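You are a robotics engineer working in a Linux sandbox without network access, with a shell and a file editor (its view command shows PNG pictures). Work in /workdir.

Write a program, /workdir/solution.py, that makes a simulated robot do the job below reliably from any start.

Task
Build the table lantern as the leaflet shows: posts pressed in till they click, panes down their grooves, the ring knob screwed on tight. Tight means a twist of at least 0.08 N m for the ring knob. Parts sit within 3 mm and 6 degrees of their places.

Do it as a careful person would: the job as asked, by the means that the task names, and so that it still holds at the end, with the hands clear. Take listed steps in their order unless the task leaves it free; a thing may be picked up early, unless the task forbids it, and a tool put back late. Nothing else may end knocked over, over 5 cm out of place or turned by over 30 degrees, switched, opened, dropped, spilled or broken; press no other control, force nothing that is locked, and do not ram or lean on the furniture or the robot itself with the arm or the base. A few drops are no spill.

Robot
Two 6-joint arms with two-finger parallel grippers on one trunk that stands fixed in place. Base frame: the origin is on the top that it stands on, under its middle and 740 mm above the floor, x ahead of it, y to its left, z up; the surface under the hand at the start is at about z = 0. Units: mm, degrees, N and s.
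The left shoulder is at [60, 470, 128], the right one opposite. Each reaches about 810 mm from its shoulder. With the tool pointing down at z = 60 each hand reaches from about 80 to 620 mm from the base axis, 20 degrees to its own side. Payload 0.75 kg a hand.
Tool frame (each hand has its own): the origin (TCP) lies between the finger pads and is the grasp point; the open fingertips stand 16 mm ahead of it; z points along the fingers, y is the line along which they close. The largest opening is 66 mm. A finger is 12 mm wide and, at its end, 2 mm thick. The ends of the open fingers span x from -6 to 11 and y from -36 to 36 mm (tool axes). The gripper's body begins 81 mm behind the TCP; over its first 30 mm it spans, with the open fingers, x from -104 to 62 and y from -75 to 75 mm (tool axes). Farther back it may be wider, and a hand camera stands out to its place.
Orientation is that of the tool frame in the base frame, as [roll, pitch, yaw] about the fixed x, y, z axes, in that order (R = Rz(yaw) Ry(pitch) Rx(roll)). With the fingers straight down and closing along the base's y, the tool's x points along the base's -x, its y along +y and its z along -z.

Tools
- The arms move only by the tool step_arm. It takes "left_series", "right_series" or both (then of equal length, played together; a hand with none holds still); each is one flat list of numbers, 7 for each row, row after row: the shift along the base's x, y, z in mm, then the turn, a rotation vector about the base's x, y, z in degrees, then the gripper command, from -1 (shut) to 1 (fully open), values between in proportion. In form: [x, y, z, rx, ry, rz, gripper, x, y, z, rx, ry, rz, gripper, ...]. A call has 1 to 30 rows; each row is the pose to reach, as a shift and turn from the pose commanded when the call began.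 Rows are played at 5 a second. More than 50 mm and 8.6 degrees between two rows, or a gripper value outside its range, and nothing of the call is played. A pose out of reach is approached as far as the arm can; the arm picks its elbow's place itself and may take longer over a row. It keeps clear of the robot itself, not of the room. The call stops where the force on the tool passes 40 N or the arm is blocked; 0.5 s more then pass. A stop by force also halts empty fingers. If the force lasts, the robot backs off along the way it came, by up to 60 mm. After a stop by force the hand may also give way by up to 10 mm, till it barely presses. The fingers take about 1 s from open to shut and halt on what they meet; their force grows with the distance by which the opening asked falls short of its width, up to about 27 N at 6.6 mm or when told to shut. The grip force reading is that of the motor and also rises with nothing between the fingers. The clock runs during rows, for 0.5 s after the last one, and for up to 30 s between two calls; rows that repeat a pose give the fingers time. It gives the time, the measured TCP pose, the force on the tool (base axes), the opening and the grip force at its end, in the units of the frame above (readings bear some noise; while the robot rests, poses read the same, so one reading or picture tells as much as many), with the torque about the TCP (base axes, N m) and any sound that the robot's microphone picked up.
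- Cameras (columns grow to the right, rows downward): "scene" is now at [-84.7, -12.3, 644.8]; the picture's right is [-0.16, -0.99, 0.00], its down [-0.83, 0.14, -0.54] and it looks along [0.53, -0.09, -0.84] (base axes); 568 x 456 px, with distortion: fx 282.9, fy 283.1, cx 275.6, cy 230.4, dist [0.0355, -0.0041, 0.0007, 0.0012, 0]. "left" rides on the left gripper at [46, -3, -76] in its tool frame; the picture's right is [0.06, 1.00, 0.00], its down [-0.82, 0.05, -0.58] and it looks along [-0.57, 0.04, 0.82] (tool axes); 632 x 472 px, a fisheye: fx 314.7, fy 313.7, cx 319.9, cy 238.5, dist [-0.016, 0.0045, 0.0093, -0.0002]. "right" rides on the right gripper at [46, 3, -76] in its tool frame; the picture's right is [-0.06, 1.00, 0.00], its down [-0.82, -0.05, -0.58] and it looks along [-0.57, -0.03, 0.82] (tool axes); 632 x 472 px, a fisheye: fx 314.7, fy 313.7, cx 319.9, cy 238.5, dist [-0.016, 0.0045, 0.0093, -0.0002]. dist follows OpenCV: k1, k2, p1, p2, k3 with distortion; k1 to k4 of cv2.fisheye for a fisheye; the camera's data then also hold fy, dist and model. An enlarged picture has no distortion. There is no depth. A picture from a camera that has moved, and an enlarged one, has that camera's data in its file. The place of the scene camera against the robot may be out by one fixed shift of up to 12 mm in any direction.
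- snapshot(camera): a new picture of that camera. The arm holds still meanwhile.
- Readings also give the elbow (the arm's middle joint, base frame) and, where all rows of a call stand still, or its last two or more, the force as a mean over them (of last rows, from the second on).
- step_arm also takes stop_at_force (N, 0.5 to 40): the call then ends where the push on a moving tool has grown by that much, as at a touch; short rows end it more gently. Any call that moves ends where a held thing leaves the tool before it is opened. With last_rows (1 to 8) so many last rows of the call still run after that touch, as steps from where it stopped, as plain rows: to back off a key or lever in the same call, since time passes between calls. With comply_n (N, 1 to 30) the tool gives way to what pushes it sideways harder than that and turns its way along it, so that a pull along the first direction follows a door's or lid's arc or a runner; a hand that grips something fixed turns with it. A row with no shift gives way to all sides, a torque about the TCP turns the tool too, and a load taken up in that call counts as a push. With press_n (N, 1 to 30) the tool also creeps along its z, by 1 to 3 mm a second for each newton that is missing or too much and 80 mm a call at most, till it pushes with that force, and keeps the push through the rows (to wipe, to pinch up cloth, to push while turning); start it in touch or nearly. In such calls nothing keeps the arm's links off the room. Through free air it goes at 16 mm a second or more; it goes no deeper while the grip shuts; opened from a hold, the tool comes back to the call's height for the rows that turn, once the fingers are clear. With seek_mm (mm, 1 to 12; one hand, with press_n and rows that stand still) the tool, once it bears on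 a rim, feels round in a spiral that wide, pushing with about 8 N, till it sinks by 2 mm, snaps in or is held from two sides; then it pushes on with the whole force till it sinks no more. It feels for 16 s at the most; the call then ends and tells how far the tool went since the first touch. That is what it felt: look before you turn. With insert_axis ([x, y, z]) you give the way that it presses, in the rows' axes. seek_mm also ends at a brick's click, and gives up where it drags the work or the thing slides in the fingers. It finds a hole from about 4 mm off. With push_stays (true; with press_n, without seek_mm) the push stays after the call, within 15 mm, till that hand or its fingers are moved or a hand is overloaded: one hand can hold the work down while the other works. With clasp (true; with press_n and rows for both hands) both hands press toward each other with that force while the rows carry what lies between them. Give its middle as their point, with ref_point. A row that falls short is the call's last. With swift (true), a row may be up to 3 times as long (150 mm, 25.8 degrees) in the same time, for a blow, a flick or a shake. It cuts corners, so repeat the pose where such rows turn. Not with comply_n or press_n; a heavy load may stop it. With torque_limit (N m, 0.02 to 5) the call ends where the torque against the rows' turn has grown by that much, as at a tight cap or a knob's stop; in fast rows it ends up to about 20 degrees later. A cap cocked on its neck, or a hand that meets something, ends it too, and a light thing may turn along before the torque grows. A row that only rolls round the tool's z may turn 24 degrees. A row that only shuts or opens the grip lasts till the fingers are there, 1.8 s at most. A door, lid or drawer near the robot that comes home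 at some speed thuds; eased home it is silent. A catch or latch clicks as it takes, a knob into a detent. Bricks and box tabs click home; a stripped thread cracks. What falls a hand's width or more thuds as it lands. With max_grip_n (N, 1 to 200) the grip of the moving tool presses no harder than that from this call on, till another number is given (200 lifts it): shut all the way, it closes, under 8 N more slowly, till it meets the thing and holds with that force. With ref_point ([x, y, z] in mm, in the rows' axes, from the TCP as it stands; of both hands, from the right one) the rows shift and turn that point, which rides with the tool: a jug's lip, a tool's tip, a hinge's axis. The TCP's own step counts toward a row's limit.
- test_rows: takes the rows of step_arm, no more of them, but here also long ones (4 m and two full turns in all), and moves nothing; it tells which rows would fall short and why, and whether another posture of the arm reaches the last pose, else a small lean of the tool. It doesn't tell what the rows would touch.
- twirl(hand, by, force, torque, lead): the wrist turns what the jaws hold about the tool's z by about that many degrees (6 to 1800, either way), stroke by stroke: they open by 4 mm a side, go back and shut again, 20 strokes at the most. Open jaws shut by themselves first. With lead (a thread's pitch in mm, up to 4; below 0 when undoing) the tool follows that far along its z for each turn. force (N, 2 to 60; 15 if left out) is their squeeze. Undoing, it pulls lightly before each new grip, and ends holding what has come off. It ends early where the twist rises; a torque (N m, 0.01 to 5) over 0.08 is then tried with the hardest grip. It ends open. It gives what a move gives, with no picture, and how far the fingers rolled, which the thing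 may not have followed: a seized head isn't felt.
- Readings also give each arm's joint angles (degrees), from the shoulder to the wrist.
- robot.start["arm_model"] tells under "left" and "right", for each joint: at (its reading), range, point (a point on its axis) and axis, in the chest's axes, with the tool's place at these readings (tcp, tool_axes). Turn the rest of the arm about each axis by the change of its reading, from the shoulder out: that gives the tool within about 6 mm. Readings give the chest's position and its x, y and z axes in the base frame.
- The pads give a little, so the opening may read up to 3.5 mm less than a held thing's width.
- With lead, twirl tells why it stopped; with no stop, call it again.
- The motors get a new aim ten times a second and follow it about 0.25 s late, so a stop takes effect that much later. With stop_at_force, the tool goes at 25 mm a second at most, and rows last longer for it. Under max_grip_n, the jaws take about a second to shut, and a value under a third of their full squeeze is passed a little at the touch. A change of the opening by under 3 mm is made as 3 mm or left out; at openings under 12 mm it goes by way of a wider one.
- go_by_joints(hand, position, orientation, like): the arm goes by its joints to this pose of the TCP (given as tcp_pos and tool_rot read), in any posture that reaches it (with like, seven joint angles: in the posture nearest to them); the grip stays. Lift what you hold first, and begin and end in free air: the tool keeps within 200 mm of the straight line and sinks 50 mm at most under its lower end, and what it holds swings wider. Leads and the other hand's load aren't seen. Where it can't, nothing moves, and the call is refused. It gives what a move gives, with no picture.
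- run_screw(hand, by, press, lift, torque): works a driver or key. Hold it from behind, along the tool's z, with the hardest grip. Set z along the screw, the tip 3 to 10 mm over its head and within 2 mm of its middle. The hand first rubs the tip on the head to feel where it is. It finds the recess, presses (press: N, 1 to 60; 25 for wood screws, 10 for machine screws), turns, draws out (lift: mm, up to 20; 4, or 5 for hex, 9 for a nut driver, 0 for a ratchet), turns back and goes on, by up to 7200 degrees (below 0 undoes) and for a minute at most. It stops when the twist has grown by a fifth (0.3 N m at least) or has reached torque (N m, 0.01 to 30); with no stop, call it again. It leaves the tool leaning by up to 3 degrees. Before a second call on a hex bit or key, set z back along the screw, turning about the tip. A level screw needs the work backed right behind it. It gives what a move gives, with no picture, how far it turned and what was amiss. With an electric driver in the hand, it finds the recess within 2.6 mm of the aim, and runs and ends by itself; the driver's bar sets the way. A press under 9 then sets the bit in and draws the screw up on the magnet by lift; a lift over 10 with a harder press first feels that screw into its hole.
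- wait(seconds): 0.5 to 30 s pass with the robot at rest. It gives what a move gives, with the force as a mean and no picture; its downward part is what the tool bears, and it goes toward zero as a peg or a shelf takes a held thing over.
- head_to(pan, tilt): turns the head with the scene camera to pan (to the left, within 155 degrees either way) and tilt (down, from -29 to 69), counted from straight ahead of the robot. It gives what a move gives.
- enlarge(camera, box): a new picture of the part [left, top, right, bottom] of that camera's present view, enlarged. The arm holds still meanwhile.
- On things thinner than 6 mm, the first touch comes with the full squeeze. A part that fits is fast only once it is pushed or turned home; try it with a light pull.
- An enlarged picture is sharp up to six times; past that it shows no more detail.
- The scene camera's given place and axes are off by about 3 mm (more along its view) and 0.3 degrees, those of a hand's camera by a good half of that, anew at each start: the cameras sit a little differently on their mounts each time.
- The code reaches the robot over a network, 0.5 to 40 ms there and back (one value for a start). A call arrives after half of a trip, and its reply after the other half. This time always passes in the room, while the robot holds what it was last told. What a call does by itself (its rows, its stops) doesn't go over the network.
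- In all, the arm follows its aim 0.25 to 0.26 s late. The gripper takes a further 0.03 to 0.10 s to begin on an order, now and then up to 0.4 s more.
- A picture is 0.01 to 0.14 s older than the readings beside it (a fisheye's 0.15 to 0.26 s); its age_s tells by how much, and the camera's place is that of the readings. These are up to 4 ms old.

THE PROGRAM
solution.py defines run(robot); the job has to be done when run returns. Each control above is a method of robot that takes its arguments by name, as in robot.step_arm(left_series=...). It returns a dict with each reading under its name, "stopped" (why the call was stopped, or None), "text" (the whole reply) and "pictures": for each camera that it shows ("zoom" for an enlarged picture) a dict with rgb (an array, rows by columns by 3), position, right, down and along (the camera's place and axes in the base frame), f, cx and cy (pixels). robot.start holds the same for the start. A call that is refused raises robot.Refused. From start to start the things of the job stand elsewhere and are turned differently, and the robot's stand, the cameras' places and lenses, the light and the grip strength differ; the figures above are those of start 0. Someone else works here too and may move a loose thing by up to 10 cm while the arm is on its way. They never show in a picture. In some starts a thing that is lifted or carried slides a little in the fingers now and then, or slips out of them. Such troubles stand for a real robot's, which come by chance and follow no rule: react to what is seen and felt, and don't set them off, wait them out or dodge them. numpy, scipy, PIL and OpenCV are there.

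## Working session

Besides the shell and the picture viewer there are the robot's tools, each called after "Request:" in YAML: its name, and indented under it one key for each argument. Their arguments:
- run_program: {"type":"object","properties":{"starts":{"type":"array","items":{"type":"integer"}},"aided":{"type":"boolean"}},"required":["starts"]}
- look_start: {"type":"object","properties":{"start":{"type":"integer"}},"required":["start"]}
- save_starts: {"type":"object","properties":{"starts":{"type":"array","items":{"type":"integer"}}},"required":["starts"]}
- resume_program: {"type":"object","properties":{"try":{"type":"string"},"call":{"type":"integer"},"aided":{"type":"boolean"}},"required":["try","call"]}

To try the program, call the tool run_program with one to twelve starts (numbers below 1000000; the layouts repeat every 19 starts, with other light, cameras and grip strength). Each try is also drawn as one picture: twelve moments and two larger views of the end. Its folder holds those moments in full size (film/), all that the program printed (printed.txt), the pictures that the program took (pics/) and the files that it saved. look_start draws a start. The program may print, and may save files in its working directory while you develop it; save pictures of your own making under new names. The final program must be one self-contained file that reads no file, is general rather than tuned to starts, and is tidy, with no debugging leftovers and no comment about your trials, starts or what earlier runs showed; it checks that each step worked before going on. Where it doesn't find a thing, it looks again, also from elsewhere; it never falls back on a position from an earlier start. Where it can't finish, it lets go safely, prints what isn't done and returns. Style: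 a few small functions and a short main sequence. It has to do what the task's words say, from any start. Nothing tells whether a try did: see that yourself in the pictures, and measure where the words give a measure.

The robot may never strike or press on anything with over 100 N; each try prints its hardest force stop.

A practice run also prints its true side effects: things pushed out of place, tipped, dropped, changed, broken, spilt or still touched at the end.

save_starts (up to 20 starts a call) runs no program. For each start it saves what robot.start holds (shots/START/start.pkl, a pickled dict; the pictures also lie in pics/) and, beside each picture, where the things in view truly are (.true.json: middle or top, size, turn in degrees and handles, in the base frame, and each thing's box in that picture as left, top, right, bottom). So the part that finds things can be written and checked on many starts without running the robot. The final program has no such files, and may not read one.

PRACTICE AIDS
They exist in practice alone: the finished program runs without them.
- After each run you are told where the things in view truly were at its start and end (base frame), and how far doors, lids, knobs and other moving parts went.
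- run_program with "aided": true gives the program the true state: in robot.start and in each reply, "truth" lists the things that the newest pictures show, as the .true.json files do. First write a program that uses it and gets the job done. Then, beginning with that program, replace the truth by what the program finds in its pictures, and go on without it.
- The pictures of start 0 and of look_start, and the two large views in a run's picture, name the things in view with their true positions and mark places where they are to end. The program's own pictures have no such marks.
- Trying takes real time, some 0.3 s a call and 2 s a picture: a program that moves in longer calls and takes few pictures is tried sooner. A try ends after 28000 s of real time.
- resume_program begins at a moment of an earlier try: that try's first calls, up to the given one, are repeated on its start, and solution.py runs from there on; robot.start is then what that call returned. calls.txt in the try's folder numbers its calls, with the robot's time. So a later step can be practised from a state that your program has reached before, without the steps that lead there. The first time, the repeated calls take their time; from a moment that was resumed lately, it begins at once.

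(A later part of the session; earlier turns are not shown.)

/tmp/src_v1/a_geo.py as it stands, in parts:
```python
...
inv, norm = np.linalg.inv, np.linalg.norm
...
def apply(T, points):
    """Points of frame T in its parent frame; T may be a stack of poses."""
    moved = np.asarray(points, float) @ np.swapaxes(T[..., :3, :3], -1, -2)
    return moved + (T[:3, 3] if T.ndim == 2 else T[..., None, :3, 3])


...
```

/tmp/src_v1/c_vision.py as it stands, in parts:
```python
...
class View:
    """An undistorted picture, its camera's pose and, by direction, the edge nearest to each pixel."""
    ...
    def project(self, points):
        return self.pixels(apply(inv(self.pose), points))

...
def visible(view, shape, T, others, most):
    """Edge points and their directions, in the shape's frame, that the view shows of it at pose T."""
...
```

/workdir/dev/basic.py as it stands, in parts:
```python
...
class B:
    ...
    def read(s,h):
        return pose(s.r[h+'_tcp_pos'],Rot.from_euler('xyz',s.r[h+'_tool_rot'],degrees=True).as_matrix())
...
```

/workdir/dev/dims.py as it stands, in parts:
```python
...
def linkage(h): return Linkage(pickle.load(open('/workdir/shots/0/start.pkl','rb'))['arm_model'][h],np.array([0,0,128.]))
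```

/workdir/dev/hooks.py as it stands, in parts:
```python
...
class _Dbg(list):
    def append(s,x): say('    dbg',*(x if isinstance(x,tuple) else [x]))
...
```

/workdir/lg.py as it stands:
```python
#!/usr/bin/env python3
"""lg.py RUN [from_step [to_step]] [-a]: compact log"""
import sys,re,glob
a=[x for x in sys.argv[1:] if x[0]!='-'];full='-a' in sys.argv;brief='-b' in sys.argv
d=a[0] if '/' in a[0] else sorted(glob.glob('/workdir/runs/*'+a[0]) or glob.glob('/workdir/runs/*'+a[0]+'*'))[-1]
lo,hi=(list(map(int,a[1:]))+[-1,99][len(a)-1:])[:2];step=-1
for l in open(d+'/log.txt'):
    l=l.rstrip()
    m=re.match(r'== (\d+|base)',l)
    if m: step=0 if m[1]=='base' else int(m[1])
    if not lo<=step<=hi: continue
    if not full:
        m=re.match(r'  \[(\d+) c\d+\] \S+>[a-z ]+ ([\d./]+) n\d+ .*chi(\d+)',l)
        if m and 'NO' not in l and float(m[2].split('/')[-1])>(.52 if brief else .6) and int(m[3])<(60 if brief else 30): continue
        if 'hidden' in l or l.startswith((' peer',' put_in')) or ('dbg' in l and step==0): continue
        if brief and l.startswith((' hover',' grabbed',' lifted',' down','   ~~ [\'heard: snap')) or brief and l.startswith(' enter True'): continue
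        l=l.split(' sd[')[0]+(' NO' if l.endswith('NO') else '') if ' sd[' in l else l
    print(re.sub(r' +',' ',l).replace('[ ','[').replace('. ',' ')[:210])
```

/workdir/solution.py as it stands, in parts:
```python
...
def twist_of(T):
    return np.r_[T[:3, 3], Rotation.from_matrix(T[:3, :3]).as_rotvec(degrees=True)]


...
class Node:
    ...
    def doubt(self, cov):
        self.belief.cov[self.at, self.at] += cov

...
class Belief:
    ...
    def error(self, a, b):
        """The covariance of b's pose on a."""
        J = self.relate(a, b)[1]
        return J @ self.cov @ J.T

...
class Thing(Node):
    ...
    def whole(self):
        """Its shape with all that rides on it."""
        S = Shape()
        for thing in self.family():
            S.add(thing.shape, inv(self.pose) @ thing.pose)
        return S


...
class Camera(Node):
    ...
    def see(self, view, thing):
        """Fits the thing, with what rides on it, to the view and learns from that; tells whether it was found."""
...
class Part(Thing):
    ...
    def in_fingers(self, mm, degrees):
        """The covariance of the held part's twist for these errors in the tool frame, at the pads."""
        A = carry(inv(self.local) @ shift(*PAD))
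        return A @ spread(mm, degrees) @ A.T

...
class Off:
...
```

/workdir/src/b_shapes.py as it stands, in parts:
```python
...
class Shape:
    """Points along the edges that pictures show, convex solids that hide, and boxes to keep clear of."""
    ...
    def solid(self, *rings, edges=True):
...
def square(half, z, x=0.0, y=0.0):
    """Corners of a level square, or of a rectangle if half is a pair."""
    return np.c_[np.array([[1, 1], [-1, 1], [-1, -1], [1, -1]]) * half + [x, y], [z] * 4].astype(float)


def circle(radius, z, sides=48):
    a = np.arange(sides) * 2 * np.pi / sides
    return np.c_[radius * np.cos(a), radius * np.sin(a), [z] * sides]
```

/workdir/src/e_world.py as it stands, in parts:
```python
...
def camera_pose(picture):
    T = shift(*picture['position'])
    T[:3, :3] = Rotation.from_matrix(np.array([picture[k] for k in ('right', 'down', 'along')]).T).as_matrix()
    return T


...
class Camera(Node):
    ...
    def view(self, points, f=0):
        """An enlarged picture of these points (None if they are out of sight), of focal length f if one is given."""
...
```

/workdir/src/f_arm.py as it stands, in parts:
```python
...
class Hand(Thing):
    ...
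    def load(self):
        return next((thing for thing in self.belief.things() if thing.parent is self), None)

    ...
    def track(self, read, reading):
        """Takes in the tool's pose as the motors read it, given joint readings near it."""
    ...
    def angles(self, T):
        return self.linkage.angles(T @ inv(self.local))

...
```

View /tmp/m.png

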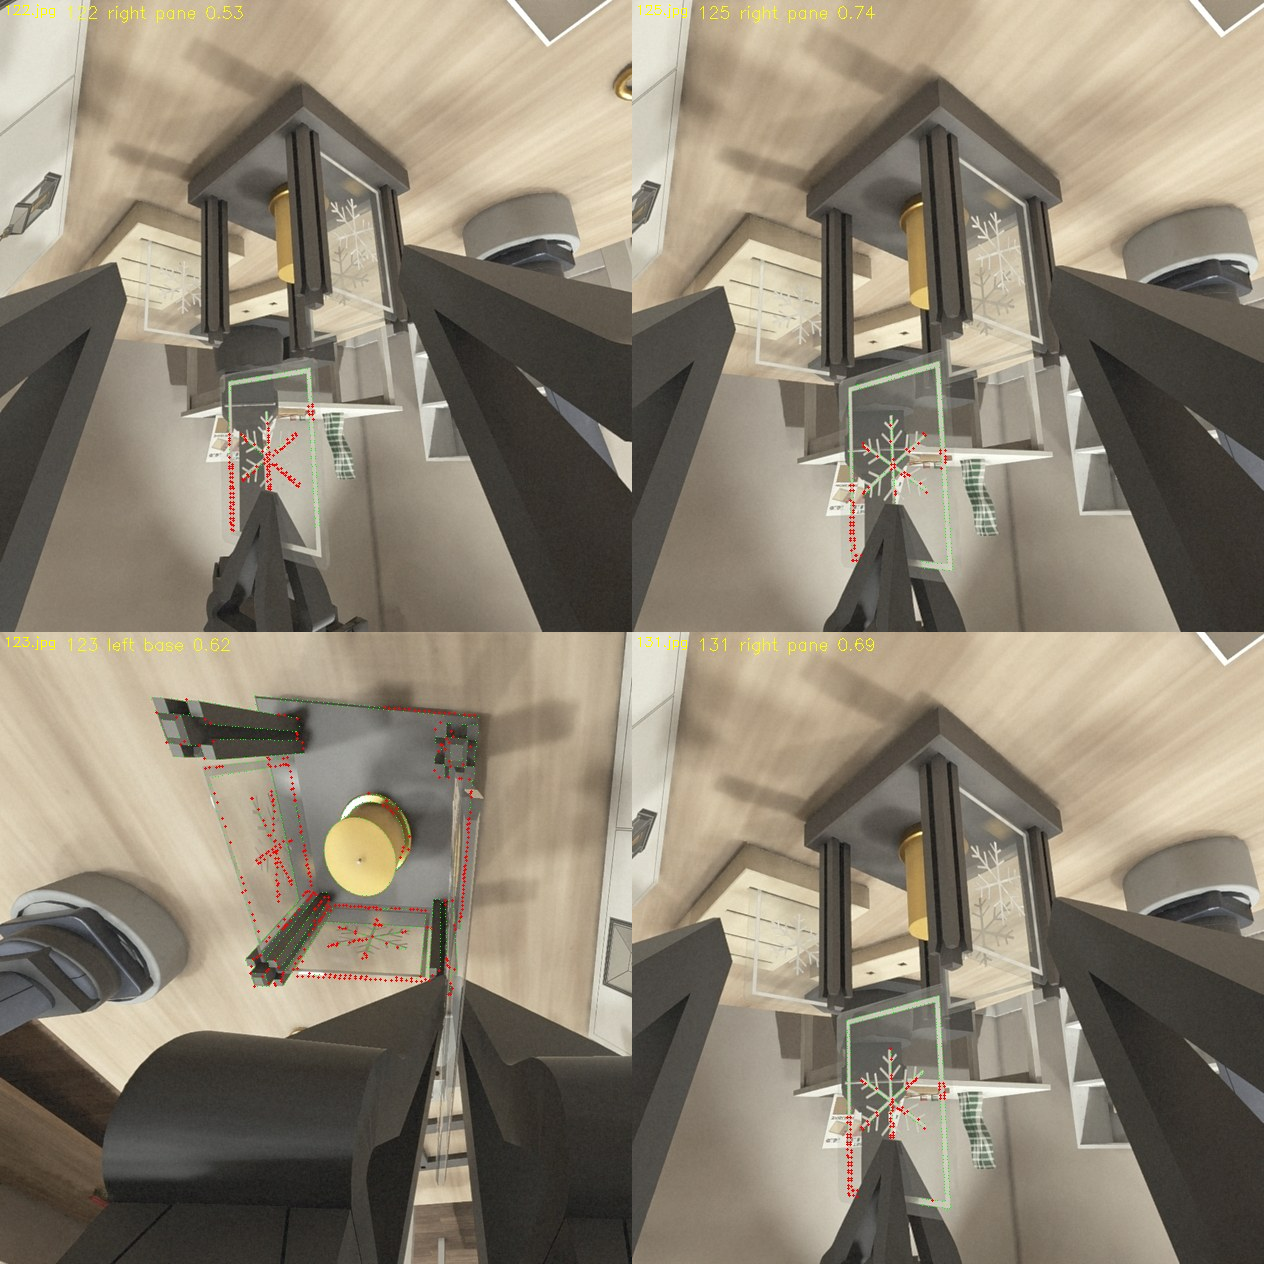

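```bash
cd /workdir && ls dev; python3 -c "
import json
d=json.load(open('shots/1/pics/000_scene.true.json'))
print(d.keys());print(d['things'][0]);print(d['things'][1])"; ls runs/028_start1/pics | head -5; ls runs/028_start1/pics | wc -l; ls runs/028_start1/*.pkl | xargs -n1 basename | tr '\n' ' '
```

```text
__pycache__
an2.py
an2b.py
an3.py
basic.py
dims.py
dims2.py
dims3.py
dims4.py
hooks.py
lay.py
pano.py
plot.py
selfcol.py
selfcol2.py
selfcol3.py
side.py
site.py
srch.py
stiff.py
x1.py
x2.py
x3.py
x4.py
x5.py
x6.py
dict_keys(['time_s', 'things'])
{'name': 'cast lantern base', 'centre': [218.0, 14.0, 17.0], 'size': [132.0, 132.0, 34.0], 'yaw': -43.0, 'tilt': 0, 'foot_top_z': [0.0, 34.0], 'box': [235, 232, 312, 304]}
{'name': 'snowflake pane', 'centre': [320.0, 331.0, 64.0], 'size': [91.0, 3.0, 114.0], 'yaw': -7.0, 'tilt': 2, 'foot_top_z': [7.0, 121.0], 'box': [131, 189, 162, 240]}
000_left.json
000_left.png
000_right.json
000_right.png
000_scene.json
622
state_00_c31.pkl state_01_c45.pkl state_01p_c52.pkl state_02_c69.pkl state_02p_c80.pkl state_03_c105.pkl state_03p_c114.pkl state_04_c130.pkl state_04p_c139.pkl state_05_c162.pkl state_05p_c171.pkl state_06_c186.pkl state_06p_c195.pkl state_07_c211.pkl state_07p_c222.pkl state_08_c241.pkl state_08_c310.pkl state_08_c374.pkl state_08_c443.pkl state_08_c494.pkl state_08p_c250.pkl state_08p_c310.pkl state_08p_c374.pkl state_08p_c443.pkl state_08p_c508.pkl state_09_c529.pkl state_09p_c540.pkl state_10_c560.pkl state_10p_c569.pkl state_11_c586.pkl state_11p_c595.pkl state_12_c611.pkl state_12_c625.pkl state_12_c637.pkl state_12_c796.pkl state_12p_c672.pkl state_free_c295.pkl state_free_c360.pkl state_free_c422.pkl state_free_c474.pkl state_free_c613.pkl state_free_c625.pkl state_free_c767.pkl state_free_c955.pkl 
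```

```bash
cd /workdir && ls runs/028_start1/pics | sed -n '1,620p' | tr '\n' ' ' | cut -c1-300; echo; grep -n enlarge runs/028_start1/calls.txt | awk '{n++; if($1+0>=250 && $1+0<=270) print n, $0}'; grep -n enlarge runs/028_start1/calls.txt | awk '{n++; if($1+0>=508 && $1+0<=520) print n, $0}'
```

```text
000_left.json 000_left.png 000_right.json 000_right.png 000_scene.json 000_scene.png 005_zoom.json 005_zoom.png 010_zoom.json 010_zoom.png 011_zoom.json 011_zoom.png 012_zoom.json 012_zoom.png 013_zoom.json 013_zoom.png 014_zoom.json 014_zoom.png 015_zoom.json 015_zoom.png 016_zoom.json 016_zoom.png

81 253:253 543.9 s enlarge
82 254:254 544.9 s enlarge
83 256:256 547.7 s enlarge
84 257:257 548.7 s enlarge
85 264:264 558.8 s enlarge
86 265:265 559.9 s enlarge
87 267:267 562.3 s enlarge
88 268:268 563.2 s enlarge
197 511:511 945.5 s enlarge
198 512:512 946.2 s enlarge
199 514:514 948.9 s enlarge
200 515:515 949.7 s enlarge
```

```bash
cd /workdir && python3 - <<'E'
import cv2,numpy as np
ims=[]
for n in (256,267,514):
    im=cv2.imread(f'runs/028_start1/pics/{n}_zoom.png');print(im.shape)
    c=im[40:360,350:560];c=((c/255.)**0.7*255).astype(np.uint8);ims.append(cv2.resize(c,None,fx=2.2,fy=2.2,interpolation=cv2.INTER_CUBIC))
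cv2.imwrite('/tmp/m.png',np.hstack(ims))
E
```

```text
[ WARN:0@0.010] global loadsave.cpp:275 findDecoder imread_('runs/028_start1/pics/256_zoom.png'): can't open/read file: check file path/integrity
Traceback (most recent call last):
  File "<stdin>", line 4, in <module>
AttributeError: 'NoneType' object has no attribute 'shape'
```

View /tmp/m.png

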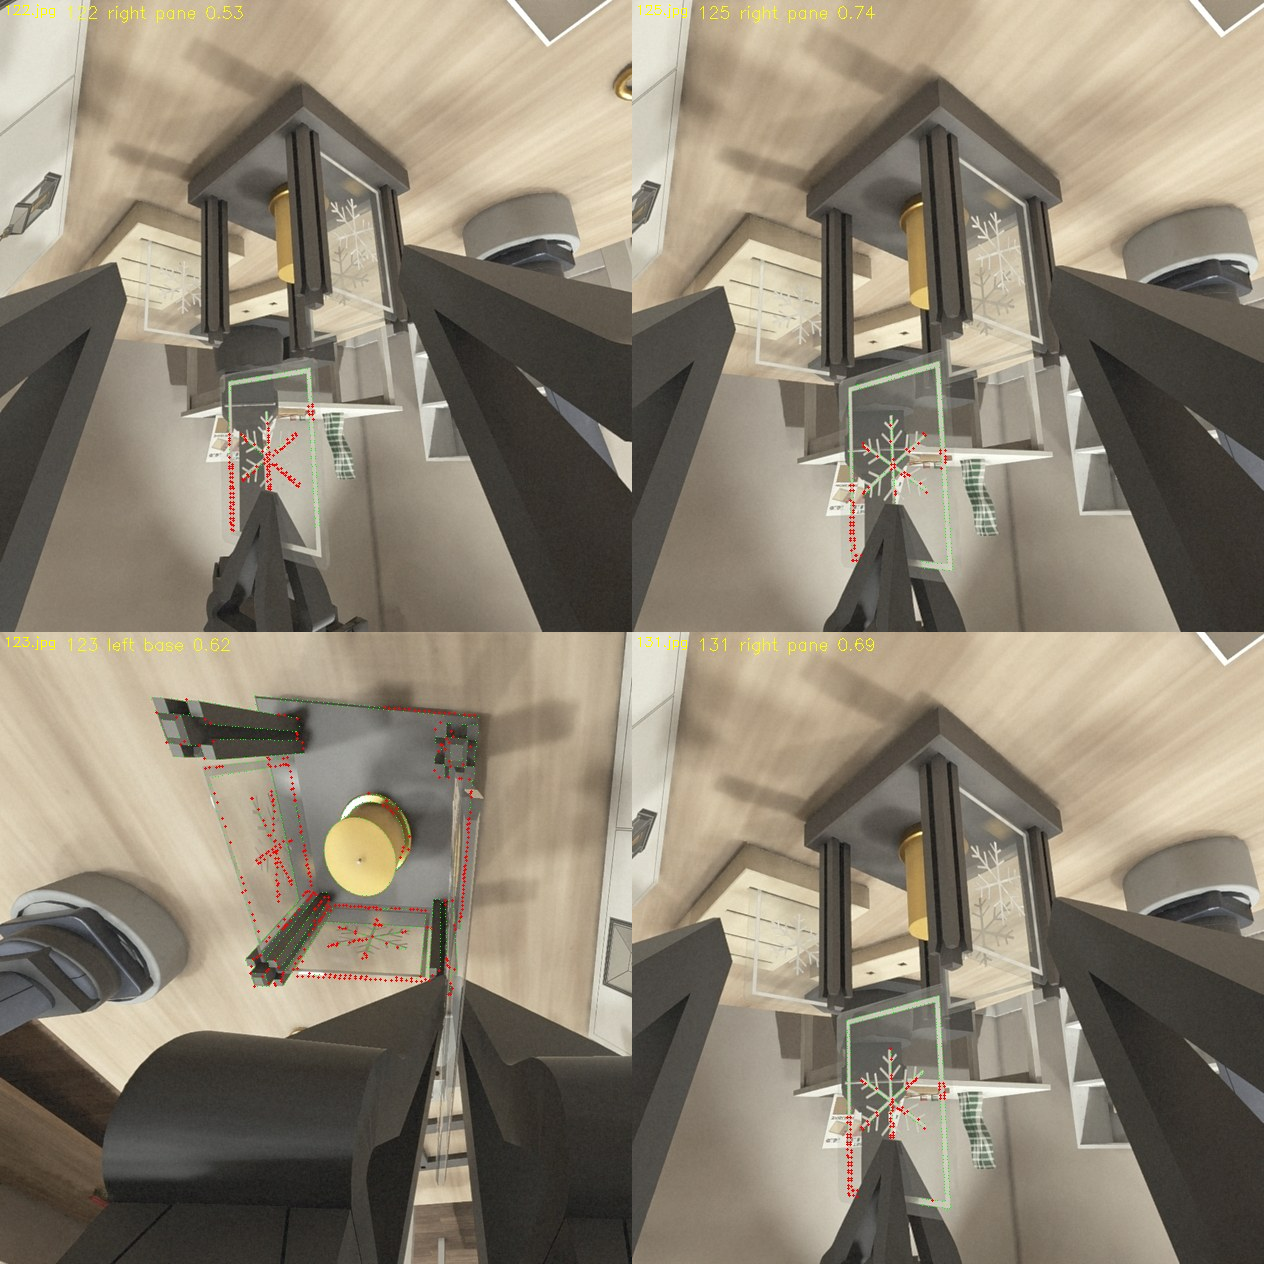

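```bash
cd /workdir && ls runs/028_start1/pics | grep png | sed -n '80,95p;196,206p' | tr '\n' ' '; grep -n ' enlarge' runs/028_start1/calls.txt | head -3
```

```text
262_zoom.png 274_zoom.png 275_zoom.png 279_zoom.png 282_zoom.png 288_zoom.png 289_zoom.png 291_zoom.png 292_zoom.png 300_zoom.png 301_zoom.png 303_zoom.png 304_zoom.png 309_zoom.png 310_zoom.png 313_zoom.png 537_zoom.png 538_zoom.png 539_zoom.png 541_zoom.png 544_zoom.png 556_zoom.png 557_zoom.png 559_zoom.png 560_zoom.png 574_zoom.png 575_zoom.png 4:4 6.5 s enlarge
8:8 13.6 s enlarge
9:9 14.0 s enlarge
```

```bash
cd /workdir && python3 - <<'E'
import cv2,numpy as np
ims=[]
for n in (291,303,559):
    im=cv2.imread(f'runs/028_start1/pics/{n}_zoom.png');print(im.shape)
    c=im[40:360,350:560];c=((c/255.)**0.7*255).astype(np.uint8);ims.append(cv2.resize(c,None,fx=2.2,fy=2.2,interpolation=cv2.INTER_CUBIC))
cv2.imwrite('/tmp/m.png',np.hstack(ims))
E
```

```text
(632, 632, 3)
(632, 632, 3)
(632, 632, 3)
```

View /tmp/m.png

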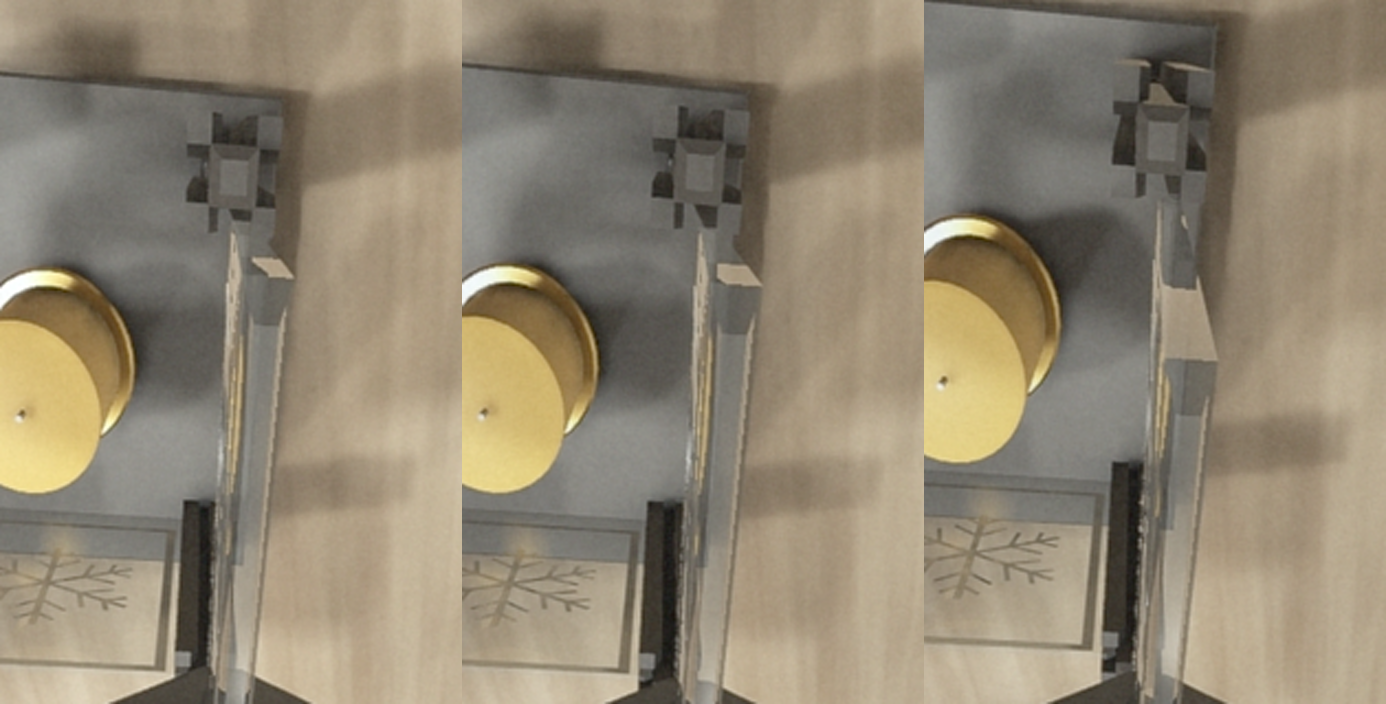

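```bash
cd /workdir && export OMP_NUM_THREADS=1 OPENBLAS_NUM_THREADS=1 && cat runs/028_start1/pics/291_zoom.json | head -c 700; cat > dev/replay.py <<'E'
import json
def pic(run,n):
    d=json.load(open(f'/workdir/runs/{run}/pics/{n:03d}_zoom.json'));d=dict(d);d['rgb']=cv2.imread(f'/workdir/runs/{run}/pics/{n:03d}_zoom.png')[:,:,::-1].copy()
    for k,v in (('f','fx'),('position','pos')):
        if k not in d: d[k]=d[v]
    return d
def hview(hand,d):
    T=camera_pose(d)@inv(hand.mount)
    r=hand.linkage.angles(T)
    hand.track(T,r);hand.track(T,hand.joints.reading)
    return View(d,hand.camera.pose)
def overlay(view,things,box,k=3):
    x0,y0,x1,y1=box
    im=cv2.resize(((view.rgb[y0:y1,x0:x1,::-1]/255.)**.7*255).astype(np.uint8),None,fx=k,fy=k,interpolation=cv2.INTER_CUBIC)
    for shape,T,c in things:
        s=visible(view,shape,T,(),3000)
        for p in (view.project(apply(T,s[0]))-[x0,y0]+.5)*k-.5: cv2.circle(im,tuple(np.rint(p).astype(int)),1,c,-1)
    return im
GLASS=Shape().solid(square((45.5,1.5),0),square((45.5,1.5),114))
E
```

```text
{"position": [300.9, 87.9, 315.7], "right": [0.9942, -0.101, 0.0386], "down": [-0.1007, -0.7358, 0.6696], "along": [-0.0392, -0.6696, -0.7417], "f": 346.0, "cx": 449.9, "cy": 420.0, "age_s": 0.206}
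```

```bash
cd /workdir && export OMP_NUM_THREADS=1 OPENBLAS_NUM_THREADS=1 && mkdir -p /tmp/w && cd /tmp/w && cat > /tmp/t.py <<'E'
exec(open('/workdir/solution.py').read());exec(open('/workdir/dev/replay.py').read())
R='028_start1'
b=load(Off(1),f'/workdir/runs/{R}/state_08p_c250.pkl')
L,Rr=b.left,b.right;p=L.load
print('in hand',twist_of(p.local),np.sqrt(np.diag(b.left.belief.error(L,p))),'cam',twist_of(inv(L.mount)@L.camera.local),np.sqrt(np.diag(L.belief.error(L,L.camera))))
p.doubt(p.in_fingers([1.5, 0.2, 1.5], [0.3, 1.5, 0.3]))
ims=[]
for nl,nr in ((288,289),(291,292)):
    vl=hview(L,pic(R,nl));vr=hview(Rr,pic(R,nr))
    L.camera.see(vl,b.base);print(twist_of(inv(b.base.pose)@p.pose),twist_of(p.local))
    vl.pose=L.camera.pose
    if nl==291: ims.append(overlay(vl,[(GLASS,p.pose,(0,0,255)),(b.base.whole(),b.base.pose,(0,255,0)),(L.shape,L.pose,(255,0,0))],(380,60,530,400),3))
    Rr.camera.see(vr,b.base);print(twist_of(inv(b.base.pose)@p.pose),twist_of(p.local))
    Rr.camera.see(vr,p);print(twist_of(inv(b.base.pose)@p.pose),twist_of(p.local))
vl.pose=L.camera.pose;vr.pose=Rr.camera.pose
ims.append(overlay(vl,[(GLASS,p.pose,(0,0,255)),(b.base.whole(),b.base.pose,(0,255,0)),(L.shape,L.pose,(255,0,0))],(380,60,530,400),3))
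ims.append(overlay(vr,[(GLASS,p.pose,(0,0,255)),(p.shape,p.pose,(0,255,255)),(b.base.whole(),b.base.pose,(0,255,0))],(190,260,350,600),3))
cv2.imwrite('/tmp/m.png',np.hstack(ims))
E
python3 /tmp/t.py
```

```text
in hand [  12.1   -0.    93.3    0.  -174.8   -0. ] [1.  0.5 0.9 0.3 0.4 0.4] cam [ 1.5 -0.3  1.1 -0.   0.  -0.1] [0.2 0.3 0.6 0.1 0.1 0.1]
  [000 c250] left>base 0.61/0.60 n1144 d[-0.9 -0.8  0.2  0.1 -0.1  0. ] chi1 sd[0.5 0.6 1.  0.2 0.2 0.2]
[ -2.4 -50.  175.    3.8   3.4 179.9] [  12.1   -0.    93.3    0.  -174.8   -0. ]
  [001 c250] right>base 0.67/0.67 n1310 d[-0.3 -0.8 -0.9 -0.1  0.1 -0.1] chi0 sd[0.7 0.9 0.8 0.2 0.3 0.2]
[ -2.4 -50.  175.    3.8   3.5 179.9] [  12.1   -0.    93.3    0.  -174.8   -0. ]
  [002 c250] right>pane 0.54/0.54 n283 d[-1.9 -2.   1.9  0.1 -0.4 -0.5] chi6 sd[1.3 1.1 0.5 0.5 0.7 0.5]
[ -2.4 -49.9 176.9   4.2   3.4 179.9] [  11.8   -0.1   91.9   -0.  -175.1   -0. ]
  [003 c250] left>base 0.61/0.61 n1223 d[ 0.1  0.   0.6  0.1 -0.1 -0. ] chi1 sd[0.4 0.5 0.8 0.2 0.2 0.2]
[  -1.1  -51.6  153.4   -2.5   -2.4 -179.8] [  11.8   -0.1   91.8   -0.  -175.1   -0. ]
  [004 c250] right>base 0.67/0.67 n1500 d[-0.1 -0.  -0.2  0.   0.  -0.1] chi0 sd[0.6 0.7 0.6 0.2 0.2 0.2]
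[  -1.2  -51.6  153.5   -2.5   -2.4 -179.8] [  11.8   -0.1   91.8   -0.  -175.1   -0. ]
  [005 c250] right>pane 0.74/0.75 n352 d[-5.5 -4.9 -1.8 -0.6  0.6 -1.3] chi34 sd[0.9 0.8 0.4 0.5 0.5 0.4]
[   0.   -51.1  152.8   -1.9   -2.1 -179.9] [  13.    -0.5   92.1    0.2 -174.7   -0.4]
```

View /tmp/m.png

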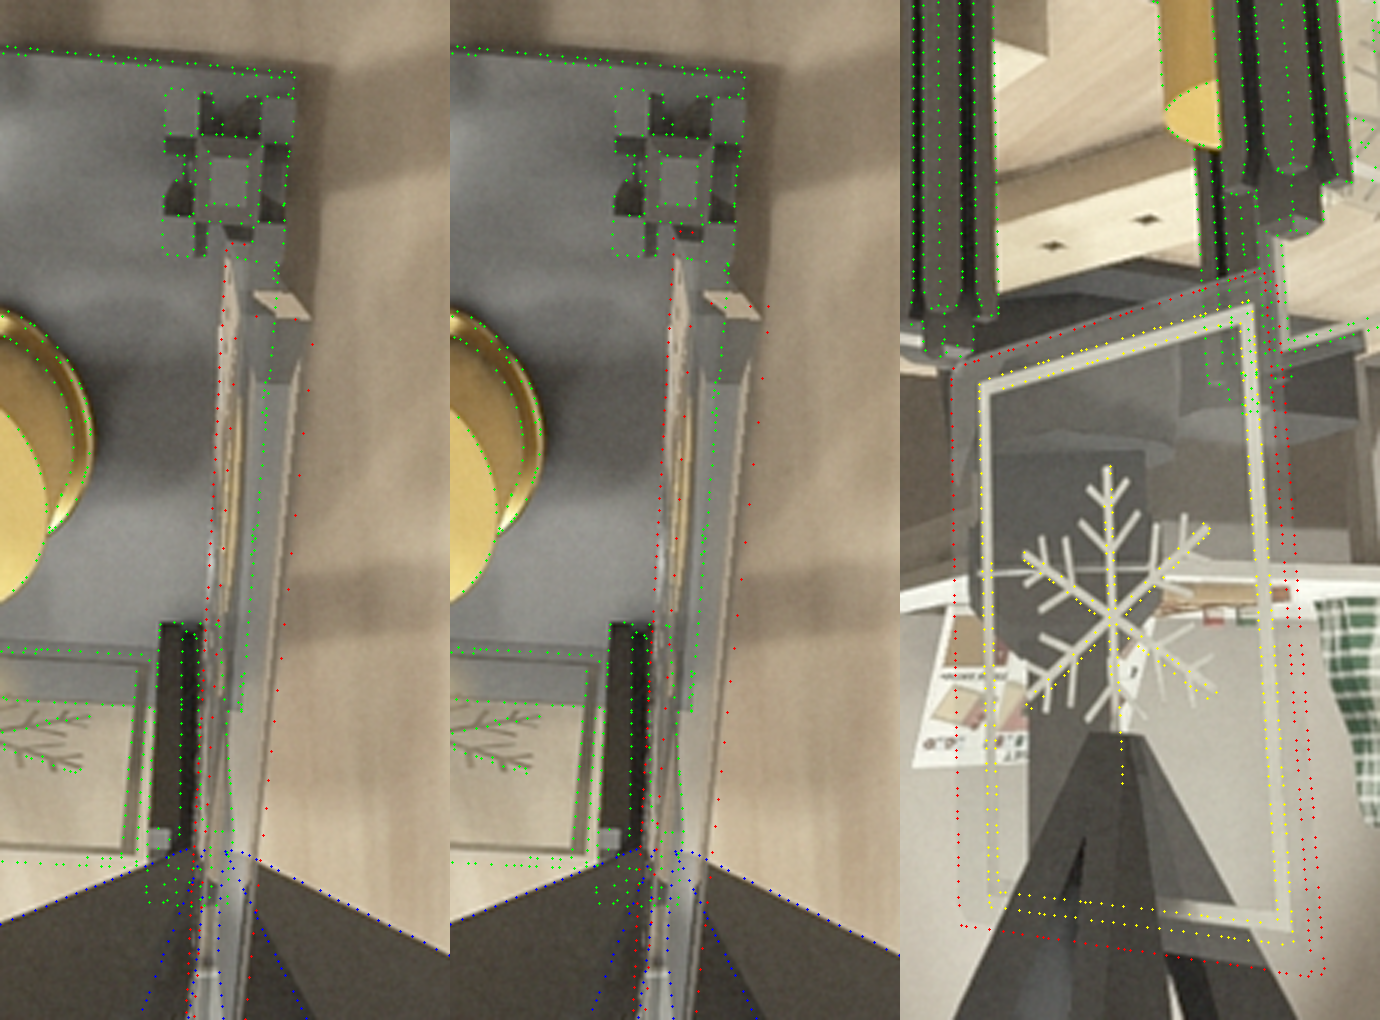

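```bash
cd /workdir && ./lg.py 028_start2 1 1 | cut -c1-180; for r in runs/028*; do grep -h '>pane [0-9]' $r/log.txt | sed 's/ sd\[.*//' | tr -s ' ' | cut -d' ' -f4- | head -14 | cut -c1-80; done | awk 'NR%2==0' | head -60
```

```text
== 1 candle c30 t72 r363
 way 2.8 [('right', [7.0, 4.0, 60.0, 39.0, -146.0, 10.0])]
 grabbed gap 38.8 hold err [-0.8 0 -0.3 -0 -0.3 -0 ] grip 27.2
 lifted 38.8 [-0.1, 0.6, -1.9] [0.08, -0.01, 0.01] c39 t94 r387
 hover [-0.9 -0.2 14.7 -0.1 0.4 -0.1] q [61.1 37.2 64.9 25.1 56.5 127.3]
 hover [-0.6 0.1 14.6 0.2 0.3 -0 ] q [61.1 37.3 64.7 24.8 56.6 127.4]
 enter False [-3.6 -0.9 8.5 -0.5 0.9 0.2] [-1.8, -2.3, 9.1] [-0.1, 0.17, 0.07]
 hover [0.1 -0.2 15.7 0.4 0.1 -0.1] q [61.2 37.2 64.7 24.5 56.8 127.8]
 hover [-1.4 0.1 12.5 -0.2 0.2 -0.1] q [61 37.8 64.4 25.3 56.7 127.3]
 enter False [-3.2 -0.6 8.4 -0.1 1 0.1] [2.1, 2.2, 2.9] [-0.03, 0.04, 0.01]
 hover [-1.2 0.4 15.1 -0.1 0.7 -0 ] q [60.9 37.3 64.9 25.5 56.4 126.9]
 hover [-0.7 -0 14.5 -0.1 0.6 -0 ] q [60.9 37.3 65 25.5 56.4 126.9]
 enter False [-3 0.3 8.7 -0.2 0.8 -0.1] [-0.7, -3.1, 7.8] [-0.05, 0.05, 0.01]
 hover [-1.3 -0 14.5 0.1 0.6 -0.1] q [61 37.3 64.9 25.3 56.2 127 ]
 hover [-1 -0.5 14.1 0.1 0.6 -0.1] q [61.1 37.3 65 25.3 56.2 127.1]
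 enter False [-3.3 -0.1 8.6 -0.2 1.1 0 ] [-0.9, -2.5, 9.7] [-0.13, 0.2, 0.06]
 TROUBLE the candle does not enter c86
 FREE [('right', 38.8, array([288.9, 90 , 99.4]))] c86 t145 r494
 found base[286 97 0] post b[34 187 0] pane b[316 344 0] roof[325 -92 0] top fr[157 -88 0] ring k[304 -237 14]
== 1 candle c101 t157 r522
 way 0.0 [('right', [7.0, 4.0, 60.0, 39.0, -146.0, 10.0])]
 hover [-0.4 0.8 13.6 0.2 0.7 -0.2] q [61 37 65.7 25.6 55.4 126.6]
 hover [-0.9 -0.2 12.9 -0.1 1.1 -0.2] q [61 37 65.7 25.5 55.5 126.6]
 enter False [-1.4 1.5 7.7 0.1 0.6 0.1] [-3.3, -7.6, 5.6] [-0.1, 0.07, 0.0]
 hover [-0.5 0.7 14.8 0.6 0.3 -0.3] q [61.1 37 65.3 25.1 55.7 127.1]
 hover [-0 0.1 14.3 0.5 0.2 -0.3] q [61.1 37 65.4 25.1 55.7 127.2]
 enter True [0.6 1.5 -0.3 -0.1 0.1 0 ] [0.1, 0.1, 0.8] [-0.08, -0.04, -0.02]
 down [0.5 1.7 -0.7 -0 0.1 -0.2] [1.5, -1.1, 1.8] [-0.01, -0.02, -0.04] 38.8
 dbg sits [0.1 -0.1 -1.1 -0.1 -0.1 0 ]
right>pane 0.71/0.72 n272 d[-4. -3.9 -1.8 -0.9 0.8 -1.2] chi24
right>pane 0.76 n407 d[-0.6 2.9 3.1 0.4 0. 1. ] chi11
right>pane 0.73/0.74 n699 d[-0.7 3.9 -1. 2.2 0.4 0.7] chi17
right>pane 0.74/0.74 n352 d[-5.5 -4.9 -1.9 -0.6 0.6 -1.3] chi34
right>pane 0.69/0.69 n374 d[-3.8 -3.1 -0.5 -0.3 0. -0.9] chi23
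right>pane 0.72/0.72 n370 d[-2.6 -2.5 -0. 0. -0. -0.7] chi15
right>pane 0.67/0.67 n370 d[-2.2 -2.1 -0.1 0.3 -0.3 -0.6] chi14
right>pane 0.79 n324 d[ 0. 1.6 -0.2 0.8 -0. -0.1] chi4
right>pane 0.55/0.56 n217 d[-2.6 -2.6 1.2 -0.3 0.6 -0.6] chi9
right>pane 0.68/0.68 n239 d[-2.2 -1.8 -1.3 -1.1 1.2 -0.7] chi10
left>pane 0.69/0.70 n305 d[-0.6 1.5 -0.5 0.7 0.4 0.4] chi3
right>pane 0.75 n323 d[-3.5 -3.5 -0.7 -1.3 0.9 -0.8] chi15
right>pane 0.84 n355 d[-1.8 -2. -1.8 -1. 0.9 -0.5] chi9
right>pane 0.85 n296 d[-1.4 2.8 -1.2 0.9 0.5 1.1] chi14
right>pane 0.66/0.66 n223 d[-1.2 -2.9 0.6 -0.5 0.1 -0.4] chi8
right>pane 0.69/0.73 n257 d[-1.1 -1.8 -1.2 -1. 0.9 -0.5] chi6
left>pane 0.58/0.59 n345 d[ 2.1 -3.8 -1. -1.1 -0.7 1.1] chi16
right>pane 0.80 n290 d[-2.1 -4.3 -4.7 -0.1 -0.3 -0.4] chi16
right>pane 0.79 n385 d[-1.9 -2.2 -1.9 -0.1 -0. -0.5] chi6
right>pane 0.80 n376 d[-1.5 -2. -1.2 -0. 0. -0.5] chi6
right>pane 0.64/0.65 n307 d[-2.7 -2.6 -1.2 -0.7 0.6 -0.2] chi10
right>pane 0.75 n382 d[-2.5 4.3 0.9 0.9 0.5 1.5] chi21
right>pane 0.84 n575 d[-1. 2.6 -1.6 1.2 0.5 0.6] chi9
right>pane 0.64/0.64 n362 d[-4.8 -4.6 -1.5 -0.5 0.5 -0.9] chi25
right>pane 0.74/0.74 n318 d[-0.5 1.4 0.5 0.3 -0. 0. ] chi2
right>pane 0.65/0.65 n371 d[ 1. 2. -0.4 2.7 -0.2 -0.6] chi12
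right>pane 0.81 n241 d[-3. -3.5 -1.4 -0.6 0.6 -0.9] chi18
right>pane 0.89 n242 d[-4.4 4.3 1.2 0.2 0.3 1.2] chi21
right>pane 0.86 n481 d[-3.6 3.5 -3. 0.7 0.7 0.4] chi25
right>pane 0.88 n306 d[-3.4 -4. -1. -0.4 0.3 -1.1] chi20
right>pane 0.88 n207 d[-1.9 3.6 0.9 0.4 0.4 1.3] chi15
right>pane 0.68/0.68 n246 d[-1.5 3.9 -2.4 1.2 0.5 1.4] chi21
right>pane 0.70/0.71 n363 d[-0.1 0.2 0.5 0.1 0. -0.1] chi1
right>pane 0.61/0.61 n274 d[-3.4 -2.8 1.3 -0.7 0.4 -0.8] chi13
right>pane 0.71/0.72 n254 d[-1.1 -1.8 -1.4 -1.1 0.8 -0.8] chi7
right>pane 0.74/0.74 n468 d[-2.6 3.8 -0.7 0.4 0.8 1.8] chi24
right>pane 0.57/0.57 n300 d[-3.3 -2.7 1.6 -0.5 -0.2 -0.6] chi9
right>pane 0.64/0.64 n413 d[-2.9 -3. -2.2 -1.1 1. -0.8] chi18
right>pane 0.61/0.60 n246 d[-2.1 -1.8 -0.7 -0.4 0.7 -0.4] chi5
right>pane 0.76 n310 d[-2.1 4.4 2.2 0.1 -0.2 1.5] chi21
right>pane 0.72/0.71 n629 d[-2.5 3.5 -1.7 1.4 0.4 0.8] chi17
right>pane 0.78 n379 d[-3.9 -3.6 -2.1 -0.5 0.8 -0.8] chi18
right>pane 0.74/0.74 n280 d[ 0.1 1.5 1.3 0.5 -0.2 -0. ] chi2
right>pane 0.64/0.65 n393 d[ 0.5 2.1 -0.3 2.6 -0. 0.2] chi11
```

```bash
cd /workdir && export OMP_NUM_THREADS=1 OPENBLAS_NUM_THREADS=1 && cat >> dev/replay.py <<'E'
import glob,re
def picnums(run):
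    calls=[int(l.split()[0]) for l in open(f'/workdir/runs/{run}/calls.txt') if ' enlarge' in l]
    pics=sorted(int(f.split('/')[-1][:-9]) for f in glob.glob(f'/workdir/runs/{run}/pics/*_zoom.png'))
    return dict(zip(calls,pics))
E
cd /tmp/w && cat > /tmp/t.py <<'E'
exec(open('/workdir/solution.py').read());exec(open('/workdir/dev/replay.py').read())
say=lambda *a:None
ims=[]
for n in (1,2,4,7,18):
  R=f'028_start{n}';pn=picnums(R)
  for st in (6,7,8):
    f=sorted(glob.glob(f'/workdir/runs/{R}/state_0{st}p_*'))[0];c=int(re.findall(r'_c(\d+)',f)[0])
    b=load(Off(n),f);H=[h for h in b.hands if h.load][0];O=H.other;p=H.load
    cs=[k for k in pn if k>c][:4]
    for a,o in (cs[:2],cs[2:]):
        vl=hview(H,pic(R,pn[a]));vr=hview(O,pic(R,pn[o]))
        H.camera.see(vl,b.base);O.camera.see(vr,b.base)
    vr.pose=O.camera.pose
    X,Z=np.meshgrid(np.arange(-52,52,.25),np.arange(121,-7,-.25))
    uv=vr.project(apply(p.pose,np.c_[X.ravel(),0*X.ravel()-1.5,Z.ravel()])).reshape(*X.shape,2).astype(np.float32)
    im=cv2.remap(vr.rgb,uv[...,0],uv[...,1],cv2.INTER_CUBIC)[:,:,::-1].copy()
    g=im.mean(2);gx=np.gradient(g[100:400].mean(0));gz=np.gradient(g[:,100:316].mean(1))
    def pk(g,ax,lo,hi):
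        m=(ax>lo)&(ax<hi);return ax[m][g[m].argmax()],ax[m][g[m].argmin()]
    xs,zs=X[0],Z[:,0]
    eye=(inv(p.pose)@vr.pose)[:3,3]
    print(n,st,'eye',eye,'x',*pk(gx,xs,-44,-32),*pk(gx,xs,32,44),'z',*pk(gz,zs,0,11)[::-1],*pk(gz,zs,102,114)[::-1])
    ims.append(cv2.resize(im,None,fx=.6,fy=.6,interpolation=cv2.INTER_AREA))
cv2.imwrite('/tmp/m.png',np.vstack([np.hstack(ims[i:i+5]) for i in (0,5,10)]))
E
python3 /tmp/t.py
```

```text
1 6 eye [190.  169.5 111.1] x -39.5 -36.5 36.25 39.5 z 7.0 9.75 107.5 110.5
1 7 eye [  57.5 -267.5   72.7] x -39.5 -36.25 36.25 39.5 z 6.75 9.75 107.5 110.75
1 8 eye [199.6 181.6  70.6] x -39.75 -36.5 36.0 39.25 z 5.5 8.5 106.25 109.5
2 6 eye [186.6 176.7 108.6] x -38.75 -35.75 37.0 40.25 z 6.25 8.75 106.25 109.5
2 7 eye [ 186.7 -196.5   66.8] x -40.25 -37.0 35.5 38.75 z 5.75 8.75 106.5 110.0
2 8 eye [194.6 190.3  66.1] x -39.75 -36.5 36.0 39.25 z 5.75 8.5 106.5 109.75
4 6 eye [  60.  -268.6   67.3] x -39.25 -36.0 36.5 40.0 z 6.0 9.0 106.75 110.25
4 7 eye [192.5 170.4 111.5] x -39.75 -36.5 36.0 39.5 z 6.25 9.5 107.25 110.5
4 8 eye [ 129.1 -241.9   65.5] x -39.25 -36.0 36.75 40.25 z 6.25 9.5 107.25 110.75
7 6 eye [190.2 175.9 117.4] x -38.75 -35.25 36.75 40.25 z 7.0 10.5 107.75 111.0
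7 7 eye [ 131.2 -241.2   72.8] x -39.5 -36.0 36.25 39.75 z 6.75 10.0 107.5 111.25
7 8 eye [189.5 174.  105.9] x -40.5 -37.25 35.0 38.5 z 8.0 0.75 105.25 106.5
18 6 eye [186.7 180.3 109.9] x -40.75 -36.5 35.25 38.75 z 6.5 9.5 107.25 110.5
18 7 eye [ 120.6 -225.9  112.1] x -40.25 -36.5 35.75 39.25 z 6.25 9.5 107.0 110.5
18 8 eye [196.3 189.7  68.2] x -40.0 -37.0 35.25 38.5 z 5.75 9.0 106.75 110.0
```

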